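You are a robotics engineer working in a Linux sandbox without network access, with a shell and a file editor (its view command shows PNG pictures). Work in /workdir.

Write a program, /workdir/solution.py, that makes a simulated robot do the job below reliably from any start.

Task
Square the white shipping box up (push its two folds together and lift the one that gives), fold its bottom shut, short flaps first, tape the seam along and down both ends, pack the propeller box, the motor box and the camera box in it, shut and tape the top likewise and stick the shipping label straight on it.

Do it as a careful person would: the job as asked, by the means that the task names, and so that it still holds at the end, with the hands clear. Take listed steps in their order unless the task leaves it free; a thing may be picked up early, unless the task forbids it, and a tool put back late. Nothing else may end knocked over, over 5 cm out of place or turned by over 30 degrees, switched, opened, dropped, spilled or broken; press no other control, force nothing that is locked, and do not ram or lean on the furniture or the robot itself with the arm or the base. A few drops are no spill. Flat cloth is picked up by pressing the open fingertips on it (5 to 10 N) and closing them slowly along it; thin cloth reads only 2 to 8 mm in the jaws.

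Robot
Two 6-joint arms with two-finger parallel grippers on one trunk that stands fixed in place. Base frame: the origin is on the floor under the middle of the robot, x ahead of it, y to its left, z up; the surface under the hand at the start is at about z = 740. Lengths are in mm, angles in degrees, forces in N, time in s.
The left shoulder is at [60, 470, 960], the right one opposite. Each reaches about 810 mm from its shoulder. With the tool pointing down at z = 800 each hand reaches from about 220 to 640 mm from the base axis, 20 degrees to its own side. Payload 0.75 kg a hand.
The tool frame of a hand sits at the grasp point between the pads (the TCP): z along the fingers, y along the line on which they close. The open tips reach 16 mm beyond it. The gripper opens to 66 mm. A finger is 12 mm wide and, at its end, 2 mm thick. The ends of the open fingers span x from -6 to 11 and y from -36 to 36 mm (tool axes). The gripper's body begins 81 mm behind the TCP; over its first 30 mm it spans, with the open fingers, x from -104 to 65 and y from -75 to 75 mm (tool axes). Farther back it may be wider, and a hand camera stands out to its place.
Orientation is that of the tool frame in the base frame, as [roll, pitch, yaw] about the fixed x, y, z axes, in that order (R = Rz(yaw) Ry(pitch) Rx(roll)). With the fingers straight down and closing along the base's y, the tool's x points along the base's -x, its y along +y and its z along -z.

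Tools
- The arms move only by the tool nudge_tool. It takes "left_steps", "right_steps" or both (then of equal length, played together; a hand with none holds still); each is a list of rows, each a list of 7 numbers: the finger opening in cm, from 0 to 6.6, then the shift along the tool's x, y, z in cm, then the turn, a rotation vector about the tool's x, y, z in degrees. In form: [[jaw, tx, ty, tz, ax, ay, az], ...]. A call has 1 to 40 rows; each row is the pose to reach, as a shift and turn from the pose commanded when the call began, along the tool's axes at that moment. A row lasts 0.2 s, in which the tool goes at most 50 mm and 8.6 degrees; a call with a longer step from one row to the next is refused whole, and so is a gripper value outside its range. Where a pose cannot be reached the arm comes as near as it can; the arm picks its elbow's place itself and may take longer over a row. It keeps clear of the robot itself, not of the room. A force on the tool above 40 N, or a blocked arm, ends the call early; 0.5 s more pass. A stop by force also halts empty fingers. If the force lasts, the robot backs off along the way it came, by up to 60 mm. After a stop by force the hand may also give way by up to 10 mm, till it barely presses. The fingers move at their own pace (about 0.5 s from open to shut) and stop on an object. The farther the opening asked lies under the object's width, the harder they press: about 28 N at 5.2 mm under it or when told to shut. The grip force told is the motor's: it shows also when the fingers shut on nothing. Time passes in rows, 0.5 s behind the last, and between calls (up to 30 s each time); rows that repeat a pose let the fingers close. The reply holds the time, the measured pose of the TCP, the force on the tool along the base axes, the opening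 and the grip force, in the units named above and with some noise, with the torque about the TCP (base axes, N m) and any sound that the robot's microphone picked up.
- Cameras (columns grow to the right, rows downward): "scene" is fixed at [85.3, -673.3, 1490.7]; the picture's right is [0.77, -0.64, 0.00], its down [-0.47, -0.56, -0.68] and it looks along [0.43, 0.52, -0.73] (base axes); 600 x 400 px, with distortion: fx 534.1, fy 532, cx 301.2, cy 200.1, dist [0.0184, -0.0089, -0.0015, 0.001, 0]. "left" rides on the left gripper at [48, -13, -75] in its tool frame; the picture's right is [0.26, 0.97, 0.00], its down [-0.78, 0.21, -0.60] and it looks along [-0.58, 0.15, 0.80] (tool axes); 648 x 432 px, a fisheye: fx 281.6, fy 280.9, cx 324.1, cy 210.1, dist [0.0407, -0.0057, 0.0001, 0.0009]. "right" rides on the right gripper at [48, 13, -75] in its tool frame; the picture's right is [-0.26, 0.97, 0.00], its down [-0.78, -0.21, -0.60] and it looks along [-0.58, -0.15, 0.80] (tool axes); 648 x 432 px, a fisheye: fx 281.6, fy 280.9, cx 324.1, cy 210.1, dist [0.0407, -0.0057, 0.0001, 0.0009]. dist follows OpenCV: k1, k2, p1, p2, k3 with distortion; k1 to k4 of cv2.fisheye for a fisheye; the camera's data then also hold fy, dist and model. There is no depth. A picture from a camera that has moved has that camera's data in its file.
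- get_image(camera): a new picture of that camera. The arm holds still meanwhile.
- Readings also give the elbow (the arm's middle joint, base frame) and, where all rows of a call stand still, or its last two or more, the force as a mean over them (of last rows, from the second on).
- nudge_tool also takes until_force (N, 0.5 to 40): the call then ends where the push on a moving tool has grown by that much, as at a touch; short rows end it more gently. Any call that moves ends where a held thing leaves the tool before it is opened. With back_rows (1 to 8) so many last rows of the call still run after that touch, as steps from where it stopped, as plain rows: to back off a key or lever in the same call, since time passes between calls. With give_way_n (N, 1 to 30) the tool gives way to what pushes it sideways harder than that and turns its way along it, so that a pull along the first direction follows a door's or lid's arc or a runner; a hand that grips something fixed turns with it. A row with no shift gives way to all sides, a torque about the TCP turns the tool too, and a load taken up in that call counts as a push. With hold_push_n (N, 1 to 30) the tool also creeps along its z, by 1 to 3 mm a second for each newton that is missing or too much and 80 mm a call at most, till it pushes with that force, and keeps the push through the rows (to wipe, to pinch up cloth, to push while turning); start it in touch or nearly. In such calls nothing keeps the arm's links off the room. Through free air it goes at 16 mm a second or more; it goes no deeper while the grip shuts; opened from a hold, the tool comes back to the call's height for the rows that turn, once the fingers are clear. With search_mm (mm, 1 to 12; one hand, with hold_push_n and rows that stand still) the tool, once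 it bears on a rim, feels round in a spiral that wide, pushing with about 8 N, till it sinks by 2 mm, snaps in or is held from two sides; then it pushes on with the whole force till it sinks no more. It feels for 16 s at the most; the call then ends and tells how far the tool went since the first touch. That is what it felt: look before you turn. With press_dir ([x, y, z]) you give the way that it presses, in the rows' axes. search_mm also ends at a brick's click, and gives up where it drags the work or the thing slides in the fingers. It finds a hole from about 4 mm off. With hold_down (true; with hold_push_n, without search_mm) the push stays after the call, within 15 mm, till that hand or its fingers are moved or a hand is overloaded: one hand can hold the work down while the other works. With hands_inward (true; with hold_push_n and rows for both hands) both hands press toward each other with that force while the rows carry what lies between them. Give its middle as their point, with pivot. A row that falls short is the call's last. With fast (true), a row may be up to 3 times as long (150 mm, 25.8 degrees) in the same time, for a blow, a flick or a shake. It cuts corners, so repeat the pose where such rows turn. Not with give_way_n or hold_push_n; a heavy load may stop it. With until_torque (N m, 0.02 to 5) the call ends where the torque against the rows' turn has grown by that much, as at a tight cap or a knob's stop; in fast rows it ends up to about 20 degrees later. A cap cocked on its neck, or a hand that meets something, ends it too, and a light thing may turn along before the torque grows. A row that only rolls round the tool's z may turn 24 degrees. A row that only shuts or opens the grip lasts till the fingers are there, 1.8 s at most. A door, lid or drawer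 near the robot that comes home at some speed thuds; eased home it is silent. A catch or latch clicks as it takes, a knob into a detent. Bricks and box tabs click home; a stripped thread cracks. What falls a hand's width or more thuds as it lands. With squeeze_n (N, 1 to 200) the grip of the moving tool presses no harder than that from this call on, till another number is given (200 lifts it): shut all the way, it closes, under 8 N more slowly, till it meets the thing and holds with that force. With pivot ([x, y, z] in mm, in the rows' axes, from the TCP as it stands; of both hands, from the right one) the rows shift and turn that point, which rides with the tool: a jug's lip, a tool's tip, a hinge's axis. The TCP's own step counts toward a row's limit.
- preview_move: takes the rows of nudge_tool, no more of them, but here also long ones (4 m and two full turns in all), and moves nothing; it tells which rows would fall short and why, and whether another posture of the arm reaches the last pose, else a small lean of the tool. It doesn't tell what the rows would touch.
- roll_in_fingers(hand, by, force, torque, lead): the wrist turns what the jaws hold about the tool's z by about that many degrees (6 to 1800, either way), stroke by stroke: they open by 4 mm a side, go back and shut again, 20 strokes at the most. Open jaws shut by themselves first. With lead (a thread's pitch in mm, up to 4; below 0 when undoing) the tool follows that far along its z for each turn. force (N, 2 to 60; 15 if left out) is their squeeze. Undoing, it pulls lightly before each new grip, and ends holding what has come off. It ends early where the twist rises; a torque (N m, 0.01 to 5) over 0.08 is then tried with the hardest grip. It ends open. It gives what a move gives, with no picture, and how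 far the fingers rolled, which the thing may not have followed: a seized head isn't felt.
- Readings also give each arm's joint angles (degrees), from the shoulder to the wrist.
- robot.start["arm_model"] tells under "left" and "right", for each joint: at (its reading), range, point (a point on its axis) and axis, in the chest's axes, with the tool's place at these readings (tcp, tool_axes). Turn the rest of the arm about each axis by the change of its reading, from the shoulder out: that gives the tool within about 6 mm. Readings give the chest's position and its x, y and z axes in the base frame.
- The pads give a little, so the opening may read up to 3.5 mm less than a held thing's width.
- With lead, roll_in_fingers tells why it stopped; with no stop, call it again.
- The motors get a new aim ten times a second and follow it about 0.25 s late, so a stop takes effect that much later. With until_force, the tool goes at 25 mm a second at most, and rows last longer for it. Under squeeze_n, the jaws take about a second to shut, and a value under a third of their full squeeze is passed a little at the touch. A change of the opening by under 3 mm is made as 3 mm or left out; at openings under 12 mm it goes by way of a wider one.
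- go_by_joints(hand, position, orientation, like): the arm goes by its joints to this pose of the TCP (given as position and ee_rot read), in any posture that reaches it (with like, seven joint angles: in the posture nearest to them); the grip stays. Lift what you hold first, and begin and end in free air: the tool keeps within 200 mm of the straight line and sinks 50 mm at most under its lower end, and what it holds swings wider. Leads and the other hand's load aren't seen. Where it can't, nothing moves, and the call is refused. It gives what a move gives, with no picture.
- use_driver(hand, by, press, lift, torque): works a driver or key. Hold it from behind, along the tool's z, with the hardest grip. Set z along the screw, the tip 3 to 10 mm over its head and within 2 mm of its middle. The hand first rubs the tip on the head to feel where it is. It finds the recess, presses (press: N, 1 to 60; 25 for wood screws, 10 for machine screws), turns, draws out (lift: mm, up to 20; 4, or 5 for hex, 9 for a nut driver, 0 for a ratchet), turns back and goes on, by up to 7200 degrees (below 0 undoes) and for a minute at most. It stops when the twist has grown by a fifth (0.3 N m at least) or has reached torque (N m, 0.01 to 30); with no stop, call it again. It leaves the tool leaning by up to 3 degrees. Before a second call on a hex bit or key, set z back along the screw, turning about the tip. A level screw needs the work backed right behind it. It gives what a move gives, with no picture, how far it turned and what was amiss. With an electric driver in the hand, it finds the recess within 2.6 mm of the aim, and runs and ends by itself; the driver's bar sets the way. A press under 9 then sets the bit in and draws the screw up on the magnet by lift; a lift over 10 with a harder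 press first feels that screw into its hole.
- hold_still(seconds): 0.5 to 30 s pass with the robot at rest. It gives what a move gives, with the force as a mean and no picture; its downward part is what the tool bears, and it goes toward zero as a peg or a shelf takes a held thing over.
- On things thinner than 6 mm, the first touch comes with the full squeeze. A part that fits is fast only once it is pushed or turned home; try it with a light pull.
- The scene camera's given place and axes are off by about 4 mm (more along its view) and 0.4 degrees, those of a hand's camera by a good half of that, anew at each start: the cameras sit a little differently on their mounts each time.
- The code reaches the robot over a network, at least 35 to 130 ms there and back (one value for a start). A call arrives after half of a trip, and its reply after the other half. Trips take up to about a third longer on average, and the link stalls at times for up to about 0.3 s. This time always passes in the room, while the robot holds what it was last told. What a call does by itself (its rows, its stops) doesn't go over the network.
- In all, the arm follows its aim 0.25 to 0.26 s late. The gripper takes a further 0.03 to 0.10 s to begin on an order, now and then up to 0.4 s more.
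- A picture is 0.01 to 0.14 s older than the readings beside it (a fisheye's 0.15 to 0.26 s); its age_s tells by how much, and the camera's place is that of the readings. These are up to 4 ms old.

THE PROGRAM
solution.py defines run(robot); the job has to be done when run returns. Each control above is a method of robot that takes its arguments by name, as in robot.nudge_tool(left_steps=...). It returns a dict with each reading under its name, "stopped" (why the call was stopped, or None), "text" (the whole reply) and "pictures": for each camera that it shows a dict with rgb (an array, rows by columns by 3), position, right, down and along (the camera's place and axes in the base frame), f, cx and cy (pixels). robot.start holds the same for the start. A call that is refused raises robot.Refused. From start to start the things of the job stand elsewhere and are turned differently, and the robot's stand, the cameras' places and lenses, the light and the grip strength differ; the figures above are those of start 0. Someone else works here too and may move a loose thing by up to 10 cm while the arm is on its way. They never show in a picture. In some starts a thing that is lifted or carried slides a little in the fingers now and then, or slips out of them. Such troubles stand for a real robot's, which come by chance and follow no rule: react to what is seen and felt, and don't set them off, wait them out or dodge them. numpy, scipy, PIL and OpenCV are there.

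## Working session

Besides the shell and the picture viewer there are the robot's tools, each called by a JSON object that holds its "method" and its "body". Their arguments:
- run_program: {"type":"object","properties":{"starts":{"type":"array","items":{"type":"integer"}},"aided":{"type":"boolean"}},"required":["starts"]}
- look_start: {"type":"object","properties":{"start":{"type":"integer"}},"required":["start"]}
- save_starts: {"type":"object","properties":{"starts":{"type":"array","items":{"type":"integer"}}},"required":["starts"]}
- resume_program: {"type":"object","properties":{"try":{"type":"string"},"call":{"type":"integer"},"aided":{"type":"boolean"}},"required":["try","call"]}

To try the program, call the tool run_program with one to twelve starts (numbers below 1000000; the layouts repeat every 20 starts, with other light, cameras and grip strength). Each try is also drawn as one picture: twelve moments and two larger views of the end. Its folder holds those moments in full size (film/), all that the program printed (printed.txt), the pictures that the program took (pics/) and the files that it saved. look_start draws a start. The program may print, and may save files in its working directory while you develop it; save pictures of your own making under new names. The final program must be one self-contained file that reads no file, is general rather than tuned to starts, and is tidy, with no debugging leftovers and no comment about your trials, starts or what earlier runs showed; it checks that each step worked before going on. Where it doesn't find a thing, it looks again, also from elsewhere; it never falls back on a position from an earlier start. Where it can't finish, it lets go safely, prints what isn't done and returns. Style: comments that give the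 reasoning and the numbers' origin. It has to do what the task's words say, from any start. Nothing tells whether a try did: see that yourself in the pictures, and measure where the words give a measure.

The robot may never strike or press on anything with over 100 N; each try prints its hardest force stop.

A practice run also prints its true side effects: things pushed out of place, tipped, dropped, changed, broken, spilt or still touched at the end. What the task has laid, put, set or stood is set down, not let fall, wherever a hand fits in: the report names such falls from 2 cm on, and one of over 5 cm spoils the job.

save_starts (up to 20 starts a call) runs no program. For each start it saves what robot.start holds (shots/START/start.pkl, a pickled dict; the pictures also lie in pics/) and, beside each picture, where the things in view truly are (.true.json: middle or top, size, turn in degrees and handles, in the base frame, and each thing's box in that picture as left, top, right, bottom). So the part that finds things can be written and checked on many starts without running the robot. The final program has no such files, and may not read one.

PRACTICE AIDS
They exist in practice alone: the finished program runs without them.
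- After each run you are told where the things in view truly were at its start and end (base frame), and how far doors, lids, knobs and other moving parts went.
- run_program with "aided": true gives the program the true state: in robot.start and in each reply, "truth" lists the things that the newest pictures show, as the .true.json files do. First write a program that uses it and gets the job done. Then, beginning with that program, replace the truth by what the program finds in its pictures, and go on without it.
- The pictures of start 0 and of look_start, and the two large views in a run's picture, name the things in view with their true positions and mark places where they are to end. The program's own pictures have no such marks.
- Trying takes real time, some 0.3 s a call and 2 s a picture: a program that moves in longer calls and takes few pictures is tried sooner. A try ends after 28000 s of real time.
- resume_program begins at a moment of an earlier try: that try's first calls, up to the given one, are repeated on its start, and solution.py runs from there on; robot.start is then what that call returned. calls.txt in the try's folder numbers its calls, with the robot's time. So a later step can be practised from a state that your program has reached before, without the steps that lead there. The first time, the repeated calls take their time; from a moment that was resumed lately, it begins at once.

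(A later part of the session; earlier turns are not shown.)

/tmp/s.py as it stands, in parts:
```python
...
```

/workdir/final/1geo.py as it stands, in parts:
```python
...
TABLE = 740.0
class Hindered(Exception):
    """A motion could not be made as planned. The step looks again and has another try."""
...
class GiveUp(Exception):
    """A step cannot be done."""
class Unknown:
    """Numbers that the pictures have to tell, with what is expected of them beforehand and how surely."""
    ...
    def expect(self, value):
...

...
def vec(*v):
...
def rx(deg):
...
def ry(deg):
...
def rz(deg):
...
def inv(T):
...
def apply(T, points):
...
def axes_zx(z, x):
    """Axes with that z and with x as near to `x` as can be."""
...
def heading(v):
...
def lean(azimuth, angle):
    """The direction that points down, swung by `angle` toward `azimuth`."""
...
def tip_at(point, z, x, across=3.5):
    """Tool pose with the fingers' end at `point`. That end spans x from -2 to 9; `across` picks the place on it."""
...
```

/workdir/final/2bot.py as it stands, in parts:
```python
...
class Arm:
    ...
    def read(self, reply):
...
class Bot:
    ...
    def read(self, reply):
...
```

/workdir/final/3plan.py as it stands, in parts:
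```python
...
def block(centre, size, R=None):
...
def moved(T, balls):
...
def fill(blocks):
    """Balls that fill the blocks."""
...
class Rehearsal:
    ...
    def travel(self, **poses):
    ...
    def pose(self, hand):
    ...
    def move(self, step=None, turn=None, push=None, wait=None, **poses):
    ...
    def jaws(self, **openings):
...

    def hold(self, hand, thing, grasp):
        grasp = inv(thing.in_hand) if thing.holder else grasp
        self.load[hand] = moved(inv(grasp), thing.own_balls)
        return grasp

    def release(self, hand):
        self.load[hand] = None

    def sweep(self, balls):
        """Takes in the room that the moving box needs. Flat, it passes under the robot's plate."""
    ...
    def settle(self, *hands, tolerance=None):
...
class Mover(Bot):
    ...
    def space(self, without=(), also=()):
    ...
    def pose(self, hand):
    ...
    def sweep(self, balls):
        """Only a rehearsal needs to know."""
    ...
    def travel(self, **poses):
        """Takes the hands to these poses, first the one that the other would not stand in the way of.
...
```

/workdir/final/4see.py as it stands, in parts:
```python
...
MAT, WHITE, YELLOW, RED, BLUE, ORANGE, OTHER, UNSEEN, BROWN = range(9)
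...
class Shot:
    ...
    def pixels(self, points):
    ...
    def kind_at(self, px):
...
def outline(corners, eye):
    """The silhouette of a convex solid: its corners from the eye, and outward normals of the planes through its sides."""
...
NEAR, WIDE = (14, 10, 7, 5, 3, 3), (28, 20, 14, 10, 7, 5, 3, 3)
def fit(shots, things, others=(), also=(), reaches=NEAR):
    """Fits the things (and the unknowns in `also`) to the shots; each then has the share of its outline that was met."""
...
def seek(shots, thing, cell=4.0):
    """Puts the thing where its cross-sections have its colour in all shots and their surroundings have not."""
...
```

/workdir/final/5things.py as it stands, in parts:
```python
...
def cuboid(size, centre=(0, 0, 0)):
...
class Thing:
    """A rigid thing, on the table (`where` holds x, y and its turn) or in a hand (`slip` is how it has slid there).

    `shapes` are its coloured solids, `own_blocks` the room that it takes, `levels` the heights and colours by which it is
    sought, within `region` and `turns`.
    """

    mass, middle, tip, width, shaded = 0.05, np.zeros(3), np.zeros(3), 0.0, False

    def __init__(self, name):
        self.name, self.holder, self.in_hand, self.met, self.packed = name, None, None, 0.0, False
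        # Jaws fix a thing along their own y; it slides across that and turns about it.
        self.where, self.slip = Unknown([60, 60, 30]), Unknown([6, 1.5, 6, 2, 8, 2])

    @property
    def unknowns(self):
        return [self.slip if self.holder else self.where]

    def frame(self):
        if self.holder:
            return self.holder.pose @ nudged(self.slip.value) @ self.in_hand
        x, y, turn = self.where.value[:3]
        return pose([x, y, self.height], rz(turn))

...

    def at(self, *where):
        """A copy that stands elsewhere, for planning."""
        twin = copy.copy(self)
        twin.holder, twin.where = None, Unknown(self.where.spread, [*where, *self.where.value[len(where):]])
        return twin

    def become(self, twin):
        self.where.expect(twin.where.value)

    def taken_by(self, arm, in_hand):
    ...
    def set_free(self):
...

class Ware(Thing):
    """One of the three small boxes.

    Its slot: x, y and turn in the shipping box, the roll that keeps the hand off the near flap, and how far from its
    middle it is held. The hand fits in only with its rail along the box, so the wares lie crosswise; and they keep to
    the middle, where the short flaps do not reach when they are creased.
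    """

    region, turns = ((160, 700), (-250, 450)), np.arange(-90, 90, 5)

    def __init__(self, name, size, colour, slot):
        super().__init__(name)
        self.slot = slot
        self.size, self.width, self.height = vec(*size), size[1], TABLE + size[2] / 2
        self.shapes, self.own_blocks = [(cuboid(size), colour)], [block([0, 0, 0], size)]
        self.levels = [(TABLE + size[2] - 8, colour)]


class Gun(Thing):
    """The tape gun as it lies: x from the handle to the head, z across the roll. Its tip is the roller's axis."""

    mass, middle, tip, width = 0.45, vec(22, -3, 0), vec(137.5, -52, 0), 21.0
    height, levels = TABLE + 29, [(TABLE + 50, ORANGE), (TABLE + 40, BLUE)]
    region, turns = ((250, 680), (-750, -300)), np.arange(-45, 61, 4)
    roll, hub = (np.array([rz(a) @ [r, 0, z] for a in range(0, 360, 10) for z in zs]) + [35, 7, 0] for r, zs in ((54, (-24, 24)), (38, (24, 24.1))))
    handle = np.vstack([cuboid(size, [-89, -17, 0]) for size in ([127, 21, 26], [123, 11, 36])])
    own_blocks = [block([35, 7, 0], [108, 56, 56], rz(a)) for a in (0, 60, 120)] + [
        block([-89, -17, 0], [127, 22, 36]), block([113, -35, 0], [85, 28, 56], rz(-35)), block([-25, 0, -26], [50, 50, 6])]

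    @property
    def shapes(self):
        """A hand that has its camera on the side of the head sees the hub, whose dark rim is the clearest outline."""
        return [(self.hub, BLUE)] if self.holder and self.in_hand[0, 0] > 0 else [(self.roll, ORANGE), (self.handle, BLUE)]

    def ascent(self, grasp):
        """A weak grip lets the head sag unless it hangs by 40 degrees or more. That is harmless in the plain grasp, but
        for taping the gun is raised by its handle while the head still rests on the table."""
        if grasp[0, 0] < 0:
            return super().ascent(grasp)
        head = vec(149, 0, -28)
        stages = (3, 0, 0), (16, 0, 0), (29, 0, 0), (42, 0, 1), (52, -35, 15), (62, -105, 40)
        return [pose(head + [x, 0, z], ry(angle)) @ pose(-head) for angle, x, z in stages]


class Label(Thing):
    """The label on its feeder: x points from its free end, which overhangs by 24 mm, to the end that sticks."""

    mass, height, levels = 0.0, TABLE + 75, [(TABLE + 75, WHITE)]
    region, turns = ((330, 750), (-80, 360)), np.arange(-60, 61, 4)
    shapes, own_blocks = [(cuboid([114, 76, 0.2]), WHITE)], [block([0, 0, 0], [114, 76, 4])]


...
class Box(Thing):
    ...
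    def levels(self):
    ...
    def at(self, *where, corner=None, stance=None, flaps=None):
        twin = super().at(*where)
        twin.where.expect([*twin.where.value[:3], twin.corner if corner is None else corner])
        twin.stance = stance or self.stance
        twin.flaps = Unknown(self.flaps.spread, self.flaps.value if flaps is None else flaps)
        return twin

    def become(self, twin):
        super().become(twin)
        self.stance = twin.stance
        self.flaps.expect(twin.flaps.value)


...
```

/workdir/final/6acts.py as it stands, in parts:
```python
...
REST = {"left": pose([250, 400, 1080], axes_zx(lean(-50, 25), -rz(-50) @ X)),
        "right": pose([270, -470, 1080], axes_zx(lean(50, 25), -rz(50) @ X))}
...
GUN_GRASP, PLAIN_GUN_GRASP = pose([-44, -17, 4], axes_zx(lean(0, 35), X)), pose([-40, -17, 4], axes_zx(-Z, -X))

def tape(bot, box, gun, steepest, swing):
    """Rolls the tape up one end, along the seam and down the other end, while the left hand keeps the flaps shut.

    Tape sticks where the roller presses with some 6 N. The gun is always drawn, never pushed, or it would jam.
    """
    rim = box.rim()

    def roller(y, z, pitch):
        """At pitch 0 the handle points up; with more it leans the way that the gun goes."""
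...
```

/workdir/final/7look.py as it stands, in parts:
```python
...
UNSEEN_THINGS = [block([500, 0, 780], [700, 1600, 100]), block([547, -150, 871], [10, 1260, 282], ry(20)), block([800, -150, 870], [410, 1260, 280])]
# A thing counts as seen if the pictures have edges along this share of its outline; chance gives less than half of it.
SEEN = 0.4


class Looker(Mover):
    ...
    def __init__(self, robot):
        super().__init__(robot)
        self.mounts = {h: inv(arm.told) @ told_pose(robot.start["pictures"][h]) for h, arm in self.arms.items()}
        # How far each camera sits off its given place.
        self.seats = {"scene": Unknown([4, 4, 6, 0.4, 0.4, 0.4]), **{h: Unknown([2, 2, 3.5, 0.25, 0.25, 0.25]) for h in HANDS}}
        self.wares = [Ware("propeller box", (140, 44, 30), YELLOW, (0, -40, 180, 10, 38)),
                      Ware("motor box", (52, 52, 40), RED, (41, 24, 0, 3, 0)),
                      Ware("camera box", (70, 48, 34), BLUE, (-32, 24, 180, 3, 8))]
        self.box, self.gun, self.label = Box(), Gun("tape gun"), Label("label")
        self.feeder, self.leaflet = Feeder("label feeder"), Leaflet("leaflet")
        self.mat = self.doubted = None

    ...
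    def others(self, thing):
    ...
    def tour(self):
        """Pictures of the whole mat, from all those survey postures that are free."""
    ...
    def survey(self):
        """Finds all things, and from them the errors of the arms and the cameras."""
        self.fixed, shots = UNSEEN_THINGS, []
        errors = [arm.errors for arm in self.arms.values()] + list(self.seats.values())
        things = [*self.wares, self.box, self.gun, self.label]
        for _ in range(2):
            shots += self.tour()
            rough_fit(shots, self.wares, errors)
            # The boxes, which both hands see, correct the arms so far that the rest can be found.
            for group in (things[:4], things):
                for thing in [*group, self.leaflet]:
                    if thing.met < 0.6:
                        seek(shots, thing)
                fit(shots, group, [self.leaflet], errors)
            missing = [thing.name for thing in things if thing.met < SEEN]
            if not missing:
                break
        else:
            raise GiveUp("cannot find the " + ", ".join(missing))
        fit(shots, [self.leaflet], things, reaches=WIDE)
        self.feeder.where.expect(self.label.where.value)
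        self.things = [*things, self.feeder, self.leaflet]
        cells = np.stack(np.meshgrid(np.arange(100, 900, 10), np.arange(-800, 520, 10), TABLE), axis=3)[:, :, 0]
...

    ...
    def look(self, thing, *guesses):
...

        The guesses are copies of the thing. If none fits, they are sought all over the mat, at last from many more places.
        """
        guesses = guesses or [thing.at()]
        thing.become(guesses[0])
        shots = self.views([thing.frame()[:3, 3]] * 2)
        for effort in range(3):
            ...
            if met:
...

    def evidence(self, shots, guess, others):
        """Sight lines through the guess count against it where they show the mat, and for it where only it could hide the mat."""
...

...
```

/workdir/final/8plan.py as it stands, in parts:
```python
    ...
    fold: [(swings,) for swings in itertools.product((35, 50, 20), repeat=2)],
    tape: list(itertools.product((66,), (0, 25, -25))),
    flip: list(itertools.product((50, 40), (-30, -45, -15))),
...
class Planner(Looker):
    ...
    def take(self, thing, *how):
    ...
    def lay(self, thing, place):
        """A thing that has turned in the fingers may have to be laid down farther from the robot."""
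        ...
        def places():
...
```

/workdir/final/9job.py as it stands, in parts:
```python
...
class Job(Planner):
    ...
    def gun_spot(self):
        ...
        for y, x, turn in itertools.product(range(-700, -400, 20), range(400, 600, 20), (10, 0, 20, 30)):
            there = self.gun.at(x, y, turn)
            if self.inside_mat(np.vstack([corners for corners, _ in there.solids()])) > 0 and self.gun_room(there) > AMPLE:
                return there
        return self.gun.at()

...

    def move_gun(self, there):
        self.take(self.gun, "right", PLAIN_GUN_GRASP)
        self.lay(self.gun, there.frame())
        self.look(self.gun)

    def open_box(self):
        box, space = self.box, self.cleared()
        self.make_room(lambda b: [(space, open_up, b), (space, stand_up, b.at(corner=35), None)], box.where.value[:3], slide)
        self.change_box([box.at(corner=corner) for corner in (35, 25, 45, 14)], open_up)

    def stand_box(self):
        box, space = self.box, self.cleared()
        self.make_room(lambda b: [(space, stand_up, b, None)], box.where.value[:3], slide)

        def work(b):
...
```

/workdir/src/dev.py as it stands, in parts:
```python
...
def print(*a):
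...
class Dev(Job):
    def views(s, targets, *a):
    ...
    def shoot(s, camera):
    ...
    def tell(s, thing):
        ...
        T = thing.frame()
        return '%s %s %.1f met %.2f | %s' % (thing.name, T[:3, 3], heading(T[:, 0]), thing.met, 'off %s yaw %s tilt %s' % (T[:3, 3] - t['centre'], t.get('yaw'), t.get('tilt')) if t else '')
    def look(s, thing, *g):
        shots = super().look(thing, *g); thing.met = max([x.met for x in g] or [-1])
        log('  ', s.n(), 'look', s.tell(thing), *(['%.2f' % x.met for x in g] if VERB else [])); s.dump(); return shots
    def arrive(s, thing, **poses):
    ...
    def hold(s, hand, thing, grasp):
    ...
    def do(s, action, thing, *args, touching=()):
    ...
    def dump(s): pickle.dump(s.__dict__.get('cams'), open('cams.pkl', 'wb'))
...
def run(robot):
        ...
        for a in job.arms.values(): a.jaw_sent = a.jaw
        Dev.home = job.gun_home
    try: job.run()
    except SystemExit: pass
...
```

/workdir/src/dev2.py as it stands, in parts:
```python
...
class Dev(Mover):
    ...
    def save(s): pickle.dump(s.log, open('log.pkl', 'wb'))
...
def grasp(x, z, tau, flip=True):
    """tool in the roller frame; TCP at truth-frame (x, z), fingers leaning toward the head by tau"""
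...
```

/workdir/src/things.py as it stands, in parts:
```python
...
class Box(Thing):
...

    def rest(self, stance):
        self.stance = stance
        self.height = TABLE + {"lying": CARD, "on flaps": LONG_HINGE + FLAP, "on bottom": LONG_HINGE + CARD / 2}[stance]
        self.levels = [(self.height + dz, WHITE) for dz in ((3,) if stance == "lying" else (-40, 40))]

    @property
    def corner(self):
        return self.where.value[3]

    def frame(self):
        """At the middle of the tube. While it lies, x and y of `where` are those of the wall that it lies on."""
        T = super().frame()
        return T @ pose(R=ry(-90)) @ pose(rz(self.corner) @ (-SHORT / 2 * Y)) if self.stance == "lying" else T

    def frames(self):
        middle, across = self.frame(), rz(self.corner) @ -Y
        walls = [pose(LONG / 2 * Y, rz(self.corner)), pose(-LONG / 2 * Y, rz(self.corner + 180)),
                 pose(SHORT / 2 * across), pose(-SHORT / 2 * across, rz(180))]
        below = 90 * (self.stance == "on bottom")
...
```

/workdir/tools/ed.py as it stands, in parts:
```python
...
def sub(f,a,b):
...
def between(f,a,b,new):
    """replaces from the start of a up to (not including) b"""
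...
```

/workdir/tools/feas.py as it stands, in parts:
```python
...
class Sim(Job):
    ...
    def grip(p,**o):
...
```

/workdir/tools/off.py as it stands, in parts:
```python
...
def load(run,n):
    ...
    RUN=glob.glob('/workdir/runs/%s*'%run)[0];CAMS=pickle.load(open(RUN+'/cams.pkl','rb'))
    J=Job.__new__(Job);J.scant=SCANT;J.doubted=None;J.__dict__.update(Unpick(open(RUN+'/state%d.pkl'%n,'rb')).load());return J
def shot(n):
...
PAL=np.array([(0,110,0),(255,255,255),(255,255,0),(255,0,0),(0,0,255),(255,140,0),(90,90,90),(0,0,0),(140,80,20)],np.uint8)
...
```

```bash
cd /workdir; for d in runs/0[6-9]* runs/1*; do [ -f $d/out.txt ] && { a=$(grep -c "^STEP" $d/out.txt); b=$(grep -E "PRINT.*(left the fingers|not in the fingers|has slid)" $d/out.txt | sed -E 's/PRINT While trying to //; s/: the / > /; s/ has left the fingers./ L/; s/ is not in the fingers./ N/; s/ has slid in the fingers./ S/' | tr '\n' ';'); [ $a -ge 5 -o -n "$b" ] && echo "${d#runs/} $a $b"; }; done | cut -c1-260
```

```text
063_start10 9 
064_start10 1 tape the bottom > tape gun L;
069_start23 18 
069_start25 6 
069_start30 11 
076_start23 10 tape the top > tape gun L;tape the top > tape gun L;
077_start23 5 tape the bottom > tape gun L;tape the bottom > tape gun L;
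081_start23 6 tape the top > tape gun L;
082_start23 6 
088_start40 17 
088_start41 11 
088_start42 11 tape the bottom > tape gun L;
088_start44 9 tape the bottom > tape gun S;tape the bottom > tape gun S;tape the bottom > tape gun S;
092_start41 16 
092_start42 5 
092_start44 9 open the flat box > propeller box L;tape the bottom > tape gun S;
103_start42 17 
103_start44 11 tape the bottom > tape gun L;
103_start45 19 
103_start46 13 tape the bottom > tape gun L;tape the bottom > tape gun L;
104_start44 8 tape the bottom > tape gun L;
106_start44 2 tape the bottom > tape gun L;
```

```bash
cd /workdir; cat > /tmp/h.py <<'E'
exec(open('/workdir/tools/off.py').read())
J=load('103_start44',273); RUN='/workdir/runs/104_start44'; CAMS=pickle.load(open(RUN+'/cams.pkl','rb'))
print([(n,CAMS[n][0]) for n in sorted(CAMS) if 776<n<794])
ims=[]
for n in [n for n in sorted(CAMS) if 776<n<794]:
    s=shot(n); p=s.pixels([391,-545,767])[0]
    if CAMS[n][0]=='scene' and ims and n>790: continue
    if not (0<p[0]<s.rgb.shape[1] and 0<p[1]<s.rgb.shape[0]): continue
    c=np.clip(p,150,np.array(s.rgb.shape[1::-1])-150).astype(int); sl=np.s_[c[1]-150:c[1]+150,c[0]-150:c[0]+150]
    ims.append(np.vstack([s.rgb[sl],PAL[s.kind][sl]]))
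Image.fromarray(np.hstack(ims[-5:])).save('/workdir/v/m.png')
E
python3 /tmp/h.py
```

```text
[(780, 'right'), (781, 'scene'), (786, 'scene'), (787, 'left'), (788, 'right'), (791, 'scene'), (792, 'left'), (793, 'right')]
```

View /workdir/v/m.png

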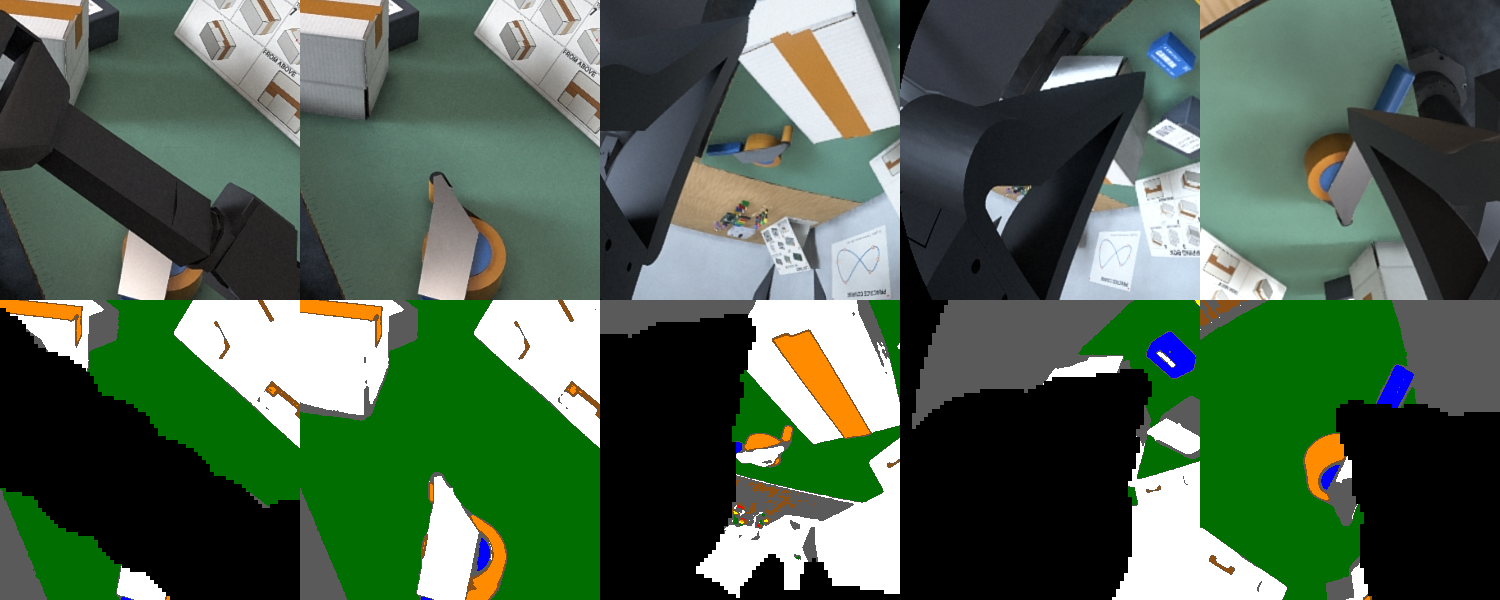

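```bash
cd /workdir; cat > /tmp/h.py <<'E'
exec(open('/workdir/tools/off.py').read())
J=load('103_start44',273); RUN='/workdir/runs/104_start44'; CAMS=pickle.load(open(RUN+'/cams.pkl','rb'))
T=pose([391+0.9,-545+4.6,767],rz(48)@rx(180))
ims=[]
ns=[791,793]+[n for n in sorted(CAMS) if 815<n<860 and CAMS[n][0]=='right']
for n in ns:
    s=shot(n)
    xs,ys=np.meshgrid(np.arange(-170,180),np.arange(-90,80))
    for z in (-28,):
        px=s.pixels(apply(T,np.c_[xs.ravel(),ys.ravel(),np.full(xs.size,z)])).reshape(*xs.shape,2).astype(np.float32)
        im=cv2.remap(s.rgb,px[...,0],px[...,1],cv2.INTER_LINEAR)
        k=s.kind_at(px)
        if (k==UNSEEN).mean()>0.35: continue
        im=cv2.resize(im,None,fx=2,fy=2)
        for x in range(-150,180,50): cv2.line(im,(2*(x+170),0),(2*(x+170),340),(255,0,255),1); cv2.putText(im,str(x),(2*(x+170)+2,12),0,0.4,(255,255,0))
        for y in (-50,0,50): cv2.line(im,(0,2*(y+90)),(700,2*(y+90)),(255,0,255),1); cv2.putText(im,str(y),(2,2*(y+90)-2),0,0.4,(255,255,0))
        ims.append(im); print(n)
ims=ims[:4]; ims+=[ims[0]*0]*(-len(ims)%2)
Image.fromarray(np.vstack([np.hstack(ims[k:k+2]) for k in range(0,len(ims),2)])).save('/workdir/v/m.png')
E
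python3 /tmp/h.py | tr '\n' ' '
```

```text
820 841 843 
```

View /workdir/v/m.png

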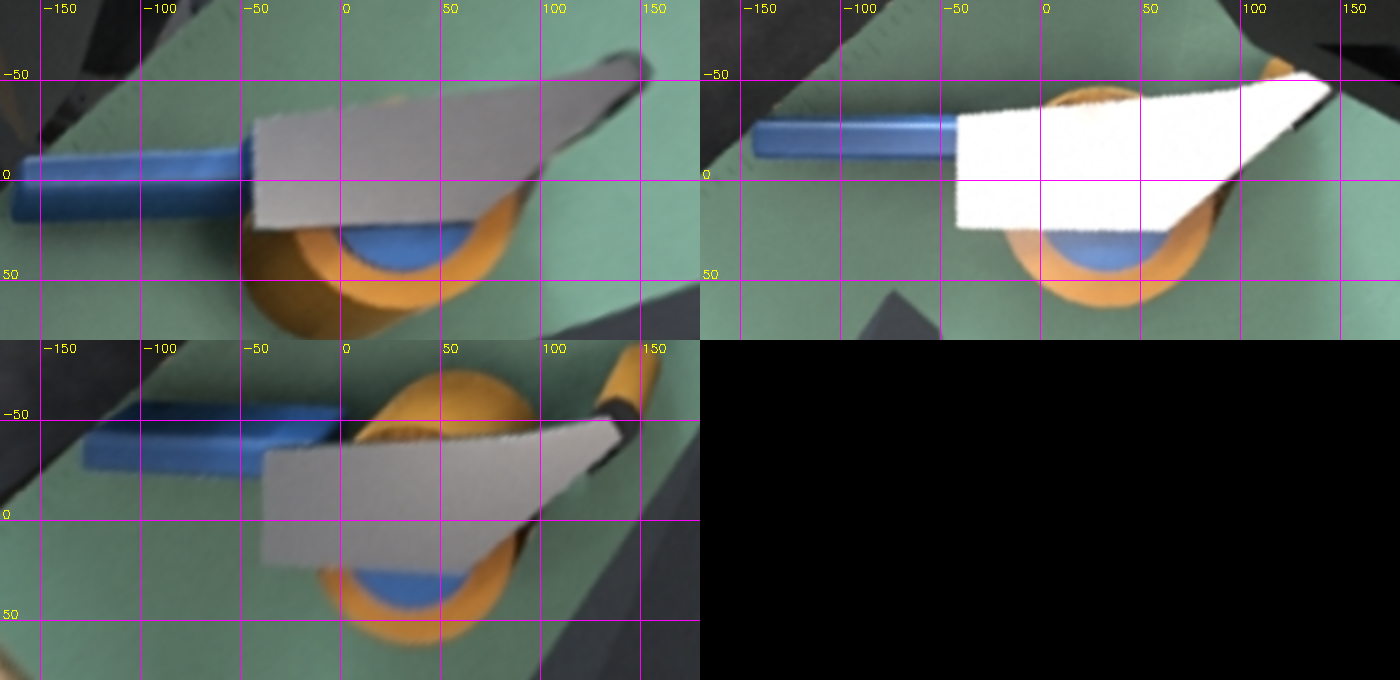

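```bash
cd /workdir; cp -r final final_bak13
grep -n "def tip_at" -A12 final/1geo.py; grep -n "class Unknown" -A14 final/1geo.py; grep -n "def heading" -A4 final/1geo.py; grep -n "def lean" -A5 final/1geo.py; grep -n "Q_MIN\b.*=\|Q_MAX.*=" final/1geo.py; cat tools/sv7.py | head -40
```

```text
144:def tip_at(point, z, x, across=3.5):
145-    """Tool pose with the fingers' end at `point`. That end spans x from -2 to 9; `across` picks the place on it."""
146-    R = axes_zx(z, x)
147-    return pose(np.asarray(point, float) - R @ [across, 0, 16], R)
148-
149-
150-# ---------------------------------------------------------------------------------------------------------------
151-# The arms
152-
153-# Link lengths as they follow from robot.start["arm_model"]; the left arm is the right one's mirror.
154-SHOULDER = {"left": vec(60, 470, 960), "right": vec(60, -470, 960)}
155-MIRROR = {"left": vec(-1, 1, 1, -1, 1, -1), "right": np.ones(6)}
156-UPPER, FORE, HAND = vec(59.55, 0, 300), 300.0, 199.7
32:class Unknown:
33-    """Numbers that the pictures have to tell, with what is expected of them beforehand and how surely."""
34-
35-    def __init__(self, spread, value=0.0):
36-        self.spread = np.array(spread, float)
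37-        self.expect(value)
38-
39-    def expect(self, value):
40-        self.value = np.zeros(len(self.spread)) + value
41-        self.expected = self.value.copy()
42-
43-
44-# ---------------------------------------------------------------------------------------------------------------
45-# Geometry
46-
135:def heading(v):
136-    return np.degrees(np.arctan2(v[1], v[0]))
137-
138-
139-def lean(azimuth, angle):
139:def lean(azimuth, angle):
140-    """The direction that points down, swung by `angle` toward `azimuth`."""
141-    return rz(azimuth) @ vec(sin(angle), 0, -cos(angle))
142-
143-
144-def tip_at(point, z, x, across=3.5):
158:Q_MIN, Q_MAX = vec(-120, -95, 22, -168, 8, -168), vec(120, 68, 168, 168, 121, 168)
# survey of the final code on recorded pictures -> v/layouts.pkl
import sys,pickle,time,glob,os
for f in sorted(glob.glob('/workdir/final/[1-9]*.py')): exec(compile(open(f).read(),f,'exec'))
np.set_printoptions(suppress=True,linewidth=200,precision=1)
old=pickle.load(open('/workdir/v/layouts.pkl','rb'));out={}
for run_ in sorted(glob.glob('/workdir/runs/05[78]_start*')):
    Lg=pickle.load(open(run_+'/log.pkl','rb'));st=pickle.load(open(run_+'/start.pkl','rb'));fs=sorted(glob.glob(run_+'/pics/*.png'))[3:]
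    class R:
        start=st
        def get_image(s,camera): return dict(pictures={camera:s.p})
    class J(Job):
        def tour(s):
            shots=[]
            for e,f in zip(Lg,fs):
                s.robot.p=dict(e['pic'],rgb=cv2.imread(f)[:,:,::-1].copy())
                for h,a in s.arms.items(): a.q,a.opening=e['q'][h],e['opening'][h]
                shots.append(s.shoot(e['cam']))
            return shots
    j=J(R());t=time.time();j.survey();k=int(run_[-2:])
    out[k]={t.name:t.where.value.copy() for t in j.things};out[k]['err']={h:a.errors.value for h,a in j.arms.items()};out[k]['mat']=j.mat
    m=j.mat[:,0];print(k,'%.0fs'%(time.time()-t),np.array([np.abs(out[k][n]-old[k][n]).max() for n in old[k] if n in out[k] and n not in('err','mat')]),np.array([t.met for t in j.things])*100,m.min(0),m.max(0),[round(j.inside_mat([[300,y]])) for y in (-200,0,150)])
pickle.dump(out,open('/workdir/v/layouts.pkl','wb'))
```

```bash
cd /workdir; python3 - <<'E'
exec(open('/workdir/tools/ed.py').read())
sub('5things','''    `shapes` are its coloured solids, `own_blocks` the room that it takes, `levels` the heights and colours by which it is
    sought, within `region` and `turns`.
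    """

    mass, middle, tip, width, shaded = 0.05, np.zeros(3), np.zeros(3), 0.0, False
''','''    `shapes` are its coloured solids, `own_blocks` the room that it takes, `levels` the heights and colours by which it is
    sought, within `region` and `turns`. After a fall it may rest in any of its `stances`.
    """

    mass, middle, tip, width, shaded = 0.05, np.zeros(3), np.zeros(3), 0.0, False
    stance, stances, tilt = None, [], np.eye(3)
''')
sub('5things','return pose([x, y, self.height], rz(turn))','return pose([x, y, self.height], rz(turn) @ self.tilt)')
sub('5things','''    def at(self, *where):
        """A copy that stands elsewhere, for planning."""
        twin = copy.copy(self)
        twin.holder, twin.where = None, Unknown(self.where.spread, [*where, *self.where.value[len(where):]])
        return twin

    def become(self, twin):
        self.where.expect(twin.where.value)
''','''    def rest(self, stance):
        self.stance = stance

    def at(self, *where, stance=None):
        """A copy that stands elsewhere, for planning."""
        twin = copy.copy(self)
        twin.holder, twin.where = None, Unknown(self.where.spread, [*where, *self.where.value[len(where):]])
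        if stance:
            twin.rest(stance)
        return twin

    def guesses(self):
        return [self.at()] + [self.at(stance=stance) for stance in self.stances if stance != self.stance]

    def become(self, twin):
        self.where.expect(twin.where.value)
        self.rest(twin.stance)
''')
between('5things','''        self.slot = slot
''','''

class Gun(Thing):''','''        self.colour, self.slot = colour, slot
        a, b, c = size
        self.stances = [sides for sides in dict.fromkeys([size, (a, c, b), (b, c, a)]) if sides[2] < 2 * sides[0]]
        self.rest(size)

    def rest(self, stance):
        """A stance is the length, width and height that it then has."""
        self.stance, self.size, self.width, self.height = stance, vec(*stance), stance[1], TABLE + stance[2] / 2
        self.shapes, self.own_blocks = [(cuboid(stance), self.colour)], [block([0, 0, 0], stance)]
        self.levels, self.own_balls = [(TABLE + stance[2] - 8, self.colour)], fill(self.own_blocks)
''')
s=open('/workdir/final/5things.py').read(); print(s[s.index('class Ware'):s.index('class Gun')+30])
E
cat tools/ed.py
```

```text
class Ware(Thing):
    """One of the three small boxes.

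    Its slot: x, y and turn in the shipping box, the roll that keeps the hand off the near flap, and how far from its
    middle it is held. The hand fits in only with its rail along the box, so the wares lie crosswise; and they keep to
    the middle, where the short flaps do not reach when they are creased.
    """

    region, turns = ((160, 700), (-250, 450)), np.arange(-90, 90, 5)

    def __init__(self, name, size, colour, slot):
        super().__init__(name)
        self.colour, self.slot = colour, slot
        a, b, c = size
        self.stances = [sides for sides in dict.fromkeys([size, (a, c, b), (b, c, a)]) if sides[2] < 2 * sides[0]]
        self.rest(size)

    def rest(self, stance):
        """A stance is the length, width and height that it then has."""
        self.stance, self.size, self.width, self.height = stance, vec(*stance), stance[1], TABLE + stance[2] / 2
        self.shapes, self.own_blocks = [(cuboid(stance), self.colour)], [block([0, 0, 0], stance)]
        self.levels, self.own_balls = [(TABLE + stance[2] - 8, self.colour)], fill(self.own_blocks)


class Gun(Thing):
    """The t
def _f(f): return '/workdir/'+(f if '/' in f else 'final/%s.py'%f)
def sub(f,a,b):
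    f=_f(f);s=open(f).read(); assert s.count(a)==1,(f,a,s.count(a)); open(f,'w').write(s.replace(a,b))
def between(f,a,b,new):
    """replaces from the start of a up to (not including) b"""
    f=_f(f);s=open(f).read(); assert s.count(a)==1,(f,a,s.count(a)); i=s.index(a); j=s.index(b,i+1); open(f,'w').write(s[:i]+new+s[j:])
```

```bash
cd /workdir; python3 - <<'E'
exec(open('/workdir/tools/ed.py').read())
between('5things','class Gun(Thing):','class Label(Thing):','''class Gun(Thing):
    """The tape gun: x from the handle to the head, z across the roll, away from the plate. Its tip is the roller's axis."""

    mass, middle, tip, width = 0.45, vec(22, -3, 0), vec(137.5, -52, 0), 21.0
    region, turns = ((160, 720), (-780, 200)), np.arange(0, 360, 4)
    roll, hub = (np.array([rz(a) @ [r, 0, z] for a in range(0, 360, 10) for z in zs]) + [35, 7, 0] for r, zs in ((54, (-24, 24)), (38, (24, 24.1))))
    handle = np.vstack([cuboid(size, [-89, -17, 0]) for size in ([127, 21, 26], [123, 11, 36])])
    plate = np.array([(x, y, z) for x, y in ((-42, -32), (-42, 24), (64, 25), (145, -46), (132, -55)) for z in (-29, -27)])
    own_blocks = [block([35, 7, 0], [108, 56, 56], rz(a)) for a in (0, 60, 120)] + [
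        block([-89, -17, 0], [127, 22, 36]), block([113, -35, 0], [85, 28, 56], rz(-35)), block([-25, 0, -26], [50, 50, 6])]
    # For each side that it can rest on: its tilt, the height of its frame, and the levels.
    stances = {"plate": (np.eye(3), 29, [(50, ORANGE), (40, BLUE)]), "hub": (ry(-3.5) @ rx(180), 27, [(55, WHITE), (30, BLUE)]),
               "roller": (rx(90) @ rz(8), 48, [(70, ORANGE), (20, BLUE)]), "roll": (rx(-90) @ rz(-21), 48, [(65, ORANGE), (30, BLUE)])}

    def __init__(self):
        super().__init__("tape gun")
        self.rest("plate")

    def rest(self, stance):
        self.stance, (self.tilt, height, levels) = stance, self.stances[stance]
        self.height, self.levels, self.shaded = TABLE + height, [(TABLE + z, colour) for z, colour in levels], stance == "hub"

    @property
    def shapes(self):
        """A hand that has its camera on the side of the head sees the hub, whose dark rim is the clearest outline."""
        if self.holder and self.in_hand[0, 0] > 0:
            return [(self.hub, BLUE)]
        return [(self.roll, ORANGE), (self.handle, BLUE)] + [(self.plate, WHITE)] * (self.stance != "plate")

    def raised(self, angle, back=0, up=0):
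        """Its pose relative to where it lies, when it is raised by the handle while the head stays on the table."""
        side = -1 if self.stance == "hub" else 1
        head = vec(149, 0, -28 * side)
        return pose(head + [-back, 0, up * side], ry(angle * side)) @ pose(-head)

    def ascent(self, grasp):
        """A weak grip lets the head sag unless it hangs by 40 degrees or more. That is harmless in the plain grasp."""
        if grasp[0, 0] < 0:
            return super().ascent(grasp)
        return [self.raised(*stage) for stage in ((3,), (16,), (29,), (42, 0, 1), (52, 35, 15), (62, 105, 40))]


''')
sub('5things','''        twin = super().at(*where)
        twin.where.expect([*twin.where.value[:3], twin.corner if corner is None else corner])
        twin.stance = stance or self.stance
''','''        twin = super().at(*where, stance=stance)
        twin.where.expect([*twin.where.value[:3], twin.corner if corner is None else corner])
''')
sub('5things','''        super().become(twin)
        self.stance = twin.stance
''','''        super().become(twin)
''')
sub('7look','Gun("tape gun")','Gun()')
between('7look','''        guesses = guesses or [thing.at()]
''','''    def evidence(self''','''        guesses, others, found = guesses or thing.guesses(), self.others(thing), []
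        thing.become(guesses[0])
        shots = self.views([thing.frame()[:3, 3]] * 2)
        for effort in range(3):
            shots += self.tour() if effort == 2 else []
            for guess in guesses:
                twin = guess.at()
                if effort:
                    seek(shots, twin)
                fit(shots, [twin], others, reaches=WIDE)
                found += [(twin, 10 * (guess is guesses[0]))] * int(twin.met > SEEN)
            if any(effort or twin.met > SURE for twin, _ in found):
                best, _ = max(found, key=lambda pair: self.evidence(shots, pair[0], others) + pair[1])
                thing.become(best)
                return shots
        raise GiveUp(f"cannot find the {thing.name}")

''')
sub('7look','''The guesses are copies of the thing. If none fits, they are sought all over the mat, at last from many more places.''','''The guesses are copies of the thing, the likeliest first. Unless one fits well, they are sought all over the mat, at
        last from many more places.''')
sub('7look','''chance gives less than half of it.
SEEN = 0.4''','''chance gives less than half of it.
# With the second share, no better fit is sought.
SEEN, SURE = 0.4, 0.6''')
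sub('7look','if thing.met < 0.6:','if thing.met < SURE:')
sub('5things','''        self.where.expect(twin.where.value)
        self.rest(twin.stance)''','''        self.where.expect(twin.where.value)
        self.rest(twin.stance)
        self.met = twin.met''')
sub('7look','''    def hold(self, hand, thing, grasp):
        """Checks that the hand holds the thing, and gives the grasp as the hand's camera shows it."""
        arm = self.arms[hand]
        if arm.opening < thing.width - 8:
            raise Hindered(f"the {thing.name} is not in the fingers")
        if not thing.holder:
            thing.taken_by(arm, inv(grasp))
        shot = self.shoot(hand)
''','''    def hold(self, hand, thing, grasp):
        """Checks that the hand holds the thing, and gives the grasp as the hand's camera shows it."""
        self.bear(hand, thing, grasp)
        arm, shot = self.arms[hand], self.shoot(hand)
''')
sub('3plan','''    def release(self, hand):
        self.load[hand] = None
''','''    bear = hold

    def release(self, hand):
        self.load[hand] = None
''')
sub('3plan','''    def release(self, hand):
        self.arms[hand].held.set_free()
''','''    def bear(self, hand, thing, grasp):
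        arm = self.arms[hand]
        if arm.opening < thing.width - 8:
            raise Hindered(f"the {thing.name} is not in the fingers")
        if not thing.holder:
            thing.taken_by(arm, inv(grasp))

    def release(self, hand):
        self.arms[hand].held.set_free()
''')
sub('6acts','''def tape(bot, box, gun, steepest, swing):''','''def topple(bot, gun, slant, spin):
    """Pushes over a gun that stands on edge, so that it lies on its plate. It tips by itself after 42 mm."""
    outward = gun.frame()[:3, 2]

    def at_roll(out, up):
        azimuth = heading(-outward)
        return tip_at(apply(gun.frame(), [35, 7, 28 + out]) + (32 + up) * Z, lean(azimuth, slant), rz(azimuth + spin) @ X)

    bot.jaws(right=0)
    bot.travel(left=REST["left"])
    bot.arrive(gun, right=at_roll(22, 60))
    bot.move(right=[at_roll(22, 0), at_roll(-55, 0), at_roll(-55, 60)], step=7)


def heave(bot, gun, target, along, facing, slant):
    """Raises the gun by the handle's end till it hangs, and lays it down as `target`. So it can change sides: it turns
    between the pads meanwhile."""
    def at_handle(lying, angle, slant=0, up=0):
        frame = lying.frame()
        R = rz(heading(frame[:, 0])) @ ry(-slant) @ axes_zx(-Z, facing * np.sign(frame[2, 2]) * X)
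        return pose(apply(frame @ lying.raised(angle), [along, -17, 0]) + up * Z - R @ [3.5, 0, 8], R)

    def arc(lying, slant):
        for angle in (0, 30, 60):
            bot.sweep(moved(lying.frame() @ lying.raised(angle, 0, 1), gun.own_balls))
        return [at_handle(lying, angle, slant * (1 - angle / 90)) for angle in range(0, 91, 10)]

    raising, laying = arc(gun, slant), arc(target, 0)
    bot.jaws(right=44)
    bot.travel(left=REST["left"])
    bot.arrive(gun, right=at_handle(gun, 0, slant, 75))
    bot.settle("right")
    bot.move(right=raising[0], step=10)
    bot.grip(right=0)
    bot.move(right=raising + [at_handle(gun, 90, up=40)], step=15)
    bot.bear("right", gun, inv(target.frame() @ target.raised(90)) @ laying[-1])
    bot.travel(right=at_handle(target, 90, up=40))
    bot.move(right=laying[-1], step=10)
    bot.release("right")
    bot.move(right=laying[::-1], step=15)
    bot.grip(right=44)
    bot.move(right=at_handle(target, 0, up=70), step=12)


def tape(bot, box, gun, steepest, swing):''')
sub('8plan','''    tape: list(''','''    topple: list(itertools.product((15, 40, -10), (0, 180, 90, 270))),
    heave: [(along, facing, slant) for along in (-125, -80) for slant in (0, 25, -25) for facing in (-1, 1)],
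    tape: list(''')
between('9job','''    def move_gun(self, there):''','''    def open_box(self):''','''    def move_gun(self, there):
        gun = self.handling = self.gun
        if gun.stance in ("roller", "roll"):
            self.do(topple, gun)
            gun.rest("plate")
        elif gun.stance == "plate" and self.best(self.scant, self.space([gun]), pick, gun, "right", PLAIN_GUN_GRASP):
            self.take(gun, "right", PLAIN_GUN_GRASP)
            self.lay(gun, there.frame())
        else:
            self.do(heave, gun, there)
            gun.become(there)
        self.look(gun)

''')
sub('9job','there = self.gun.at(x, y, turn)','there = self.gun.at(x, y, turn, stance="plate")')
sub('9job','''                return there
        return self.gun.at()''','''                return there
        return self.gun_home''')
s=open('/workdir/src/dev.py').read()
s=s.replace("shots = super().look(thing, *g); thing.met = max([x.met for x in g] or [-1])","shots = super().look(thing, *g)")
s=s.replace(", *(['%.2f' % x.met for x in g] if VERB else [])); s.dump()","); s.dump()")
s=s.replace("return '%s %s %.1f met %.2f | %s' % (thing.name, T[:3, 3]","return '%s %s %s %.1f met %.2f | %s' % (thing.name, thing.stance if thing.stances and thing.stance != list(thing.stances)[0] else '', T[:3, 3]")
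s=s.replace("        Dev.home = job.gun_home\n","        Dev.home = job.gun_home; upgrade(job)\n")
s+='''def upgrade(job):
    for t in [job.gun, job.gun_home]:
        if t.stance is None: t.rest('plate')
    for w in job.wares:
        if w.stance is None: w.__dict__.update({k: v for k, v in Ware(w.name, tuple(int(x) for x in w.size), w.shapes[0][1], w.slot).__dict__.items() if k in ('colour', 'stances', 'stance')})
'''
open('/workdir/src/dev.py','w').write(s)
s=open('/workdir/tools/off.py').read()
s=s.replace(".load());return J",".load());upgrade(J);return J")+open('/workdir/src/dev.py').read()[open('/workdir/src/dev.py').read().index('def upgrade'):]
open('/workdir/tools/off.py','w').write(s)
E
grep -n "self.look(\|\.look(" final/*.py
cat > /tmp/h.py <<'E'
exec(open('/workdir/tools/off.py').read())
import time
J=load('103_start44',273); RUN='/workdir/runs/104_start44'; CAMS=pickle.load(open(RUN+'/cams.pkl','rb'))
for ns in ([791,792,793],[n for n in sorted(CAMS) if 815<n<860]):
    shots=[shot(n) for n in ns]; others=J.others(J.gun)
    for g in J.gun.guesses():
        t=time.time(); seek(shots,g); w=g.where.value.copy(); fit(shots,[g],others,reaches=WIDE); print(len(shots),g.stance,w,g.where.value,'%.2f'%g.met,round(J.evidence(shots,g,others)),'%.1fs'%(time.time()-t))
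for tilt in (-7,-3.5,0,3.5):
    g=J.gun.at(392,-541,48,stance='hub'); g.tilt=ry(tilt)@rx(180); fit(shots,[g],others); print(tilt,g.where.value,'%.2f'%g.met)
for tilt in (-4,4):
    g=J.gun.at(392,-541,48,stance='hub'); g.tilt=rx(180+tilt); fit(shots,[g],others); print('x',tilt,g.where.value,'%.2f'%g.met)
E
python3 /tmp/h.py
```

```text
final/9job.py:30:        return self.look(self.box, *outcomes)
final/9job.py:75:        self.look(gun)
final/9job.py:239:                self.look(thing)
3 plate [ 396. -568.   28.] [ 396.2 -547.    32.9] 0.46 265 0.7s
3 hub [ 436. -508.  272.] [ 424.4 -488.1  276.8] 0.26 176 0.7s
3 roller [ 388. -604.   12.] [ 403.1 -564.7   26.4] 0.26 222 0.7s
3 roll [ 392. -604.   16.] [ 402.8 -562.3   29.1] 0.23 128 0.7s
21 plate [ 400. -544.   12.] [ 392.8 -542.6   25.2] 0.34 2161 1.3s
21 hub [ 392. -540.   48.] [ 392.2 -541.7   47. ] 0.59 3327 1.4s
21 roller [ 268. -672.  236.] [ 252.5 -665.4  226.7] 0.12 276 1.3s
21 roll [ 392. -576.   20.] [ 392.2 -561.7   31.2] 0.06 254 1.4s
-7 [ 391.9 -541.7   48.1] 0.46
-3.5 [ 392.2 -541.6   47. ] 0.58
0 [ 392.2 -541.4   46.8] 0.51
3.5 [ 394.5 -543.8   48.8] 0.44
x -4 [ 393.  -542.    46.7] 0.57
x 4 [ 392.4 -540.6   48.5] 0.40
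```

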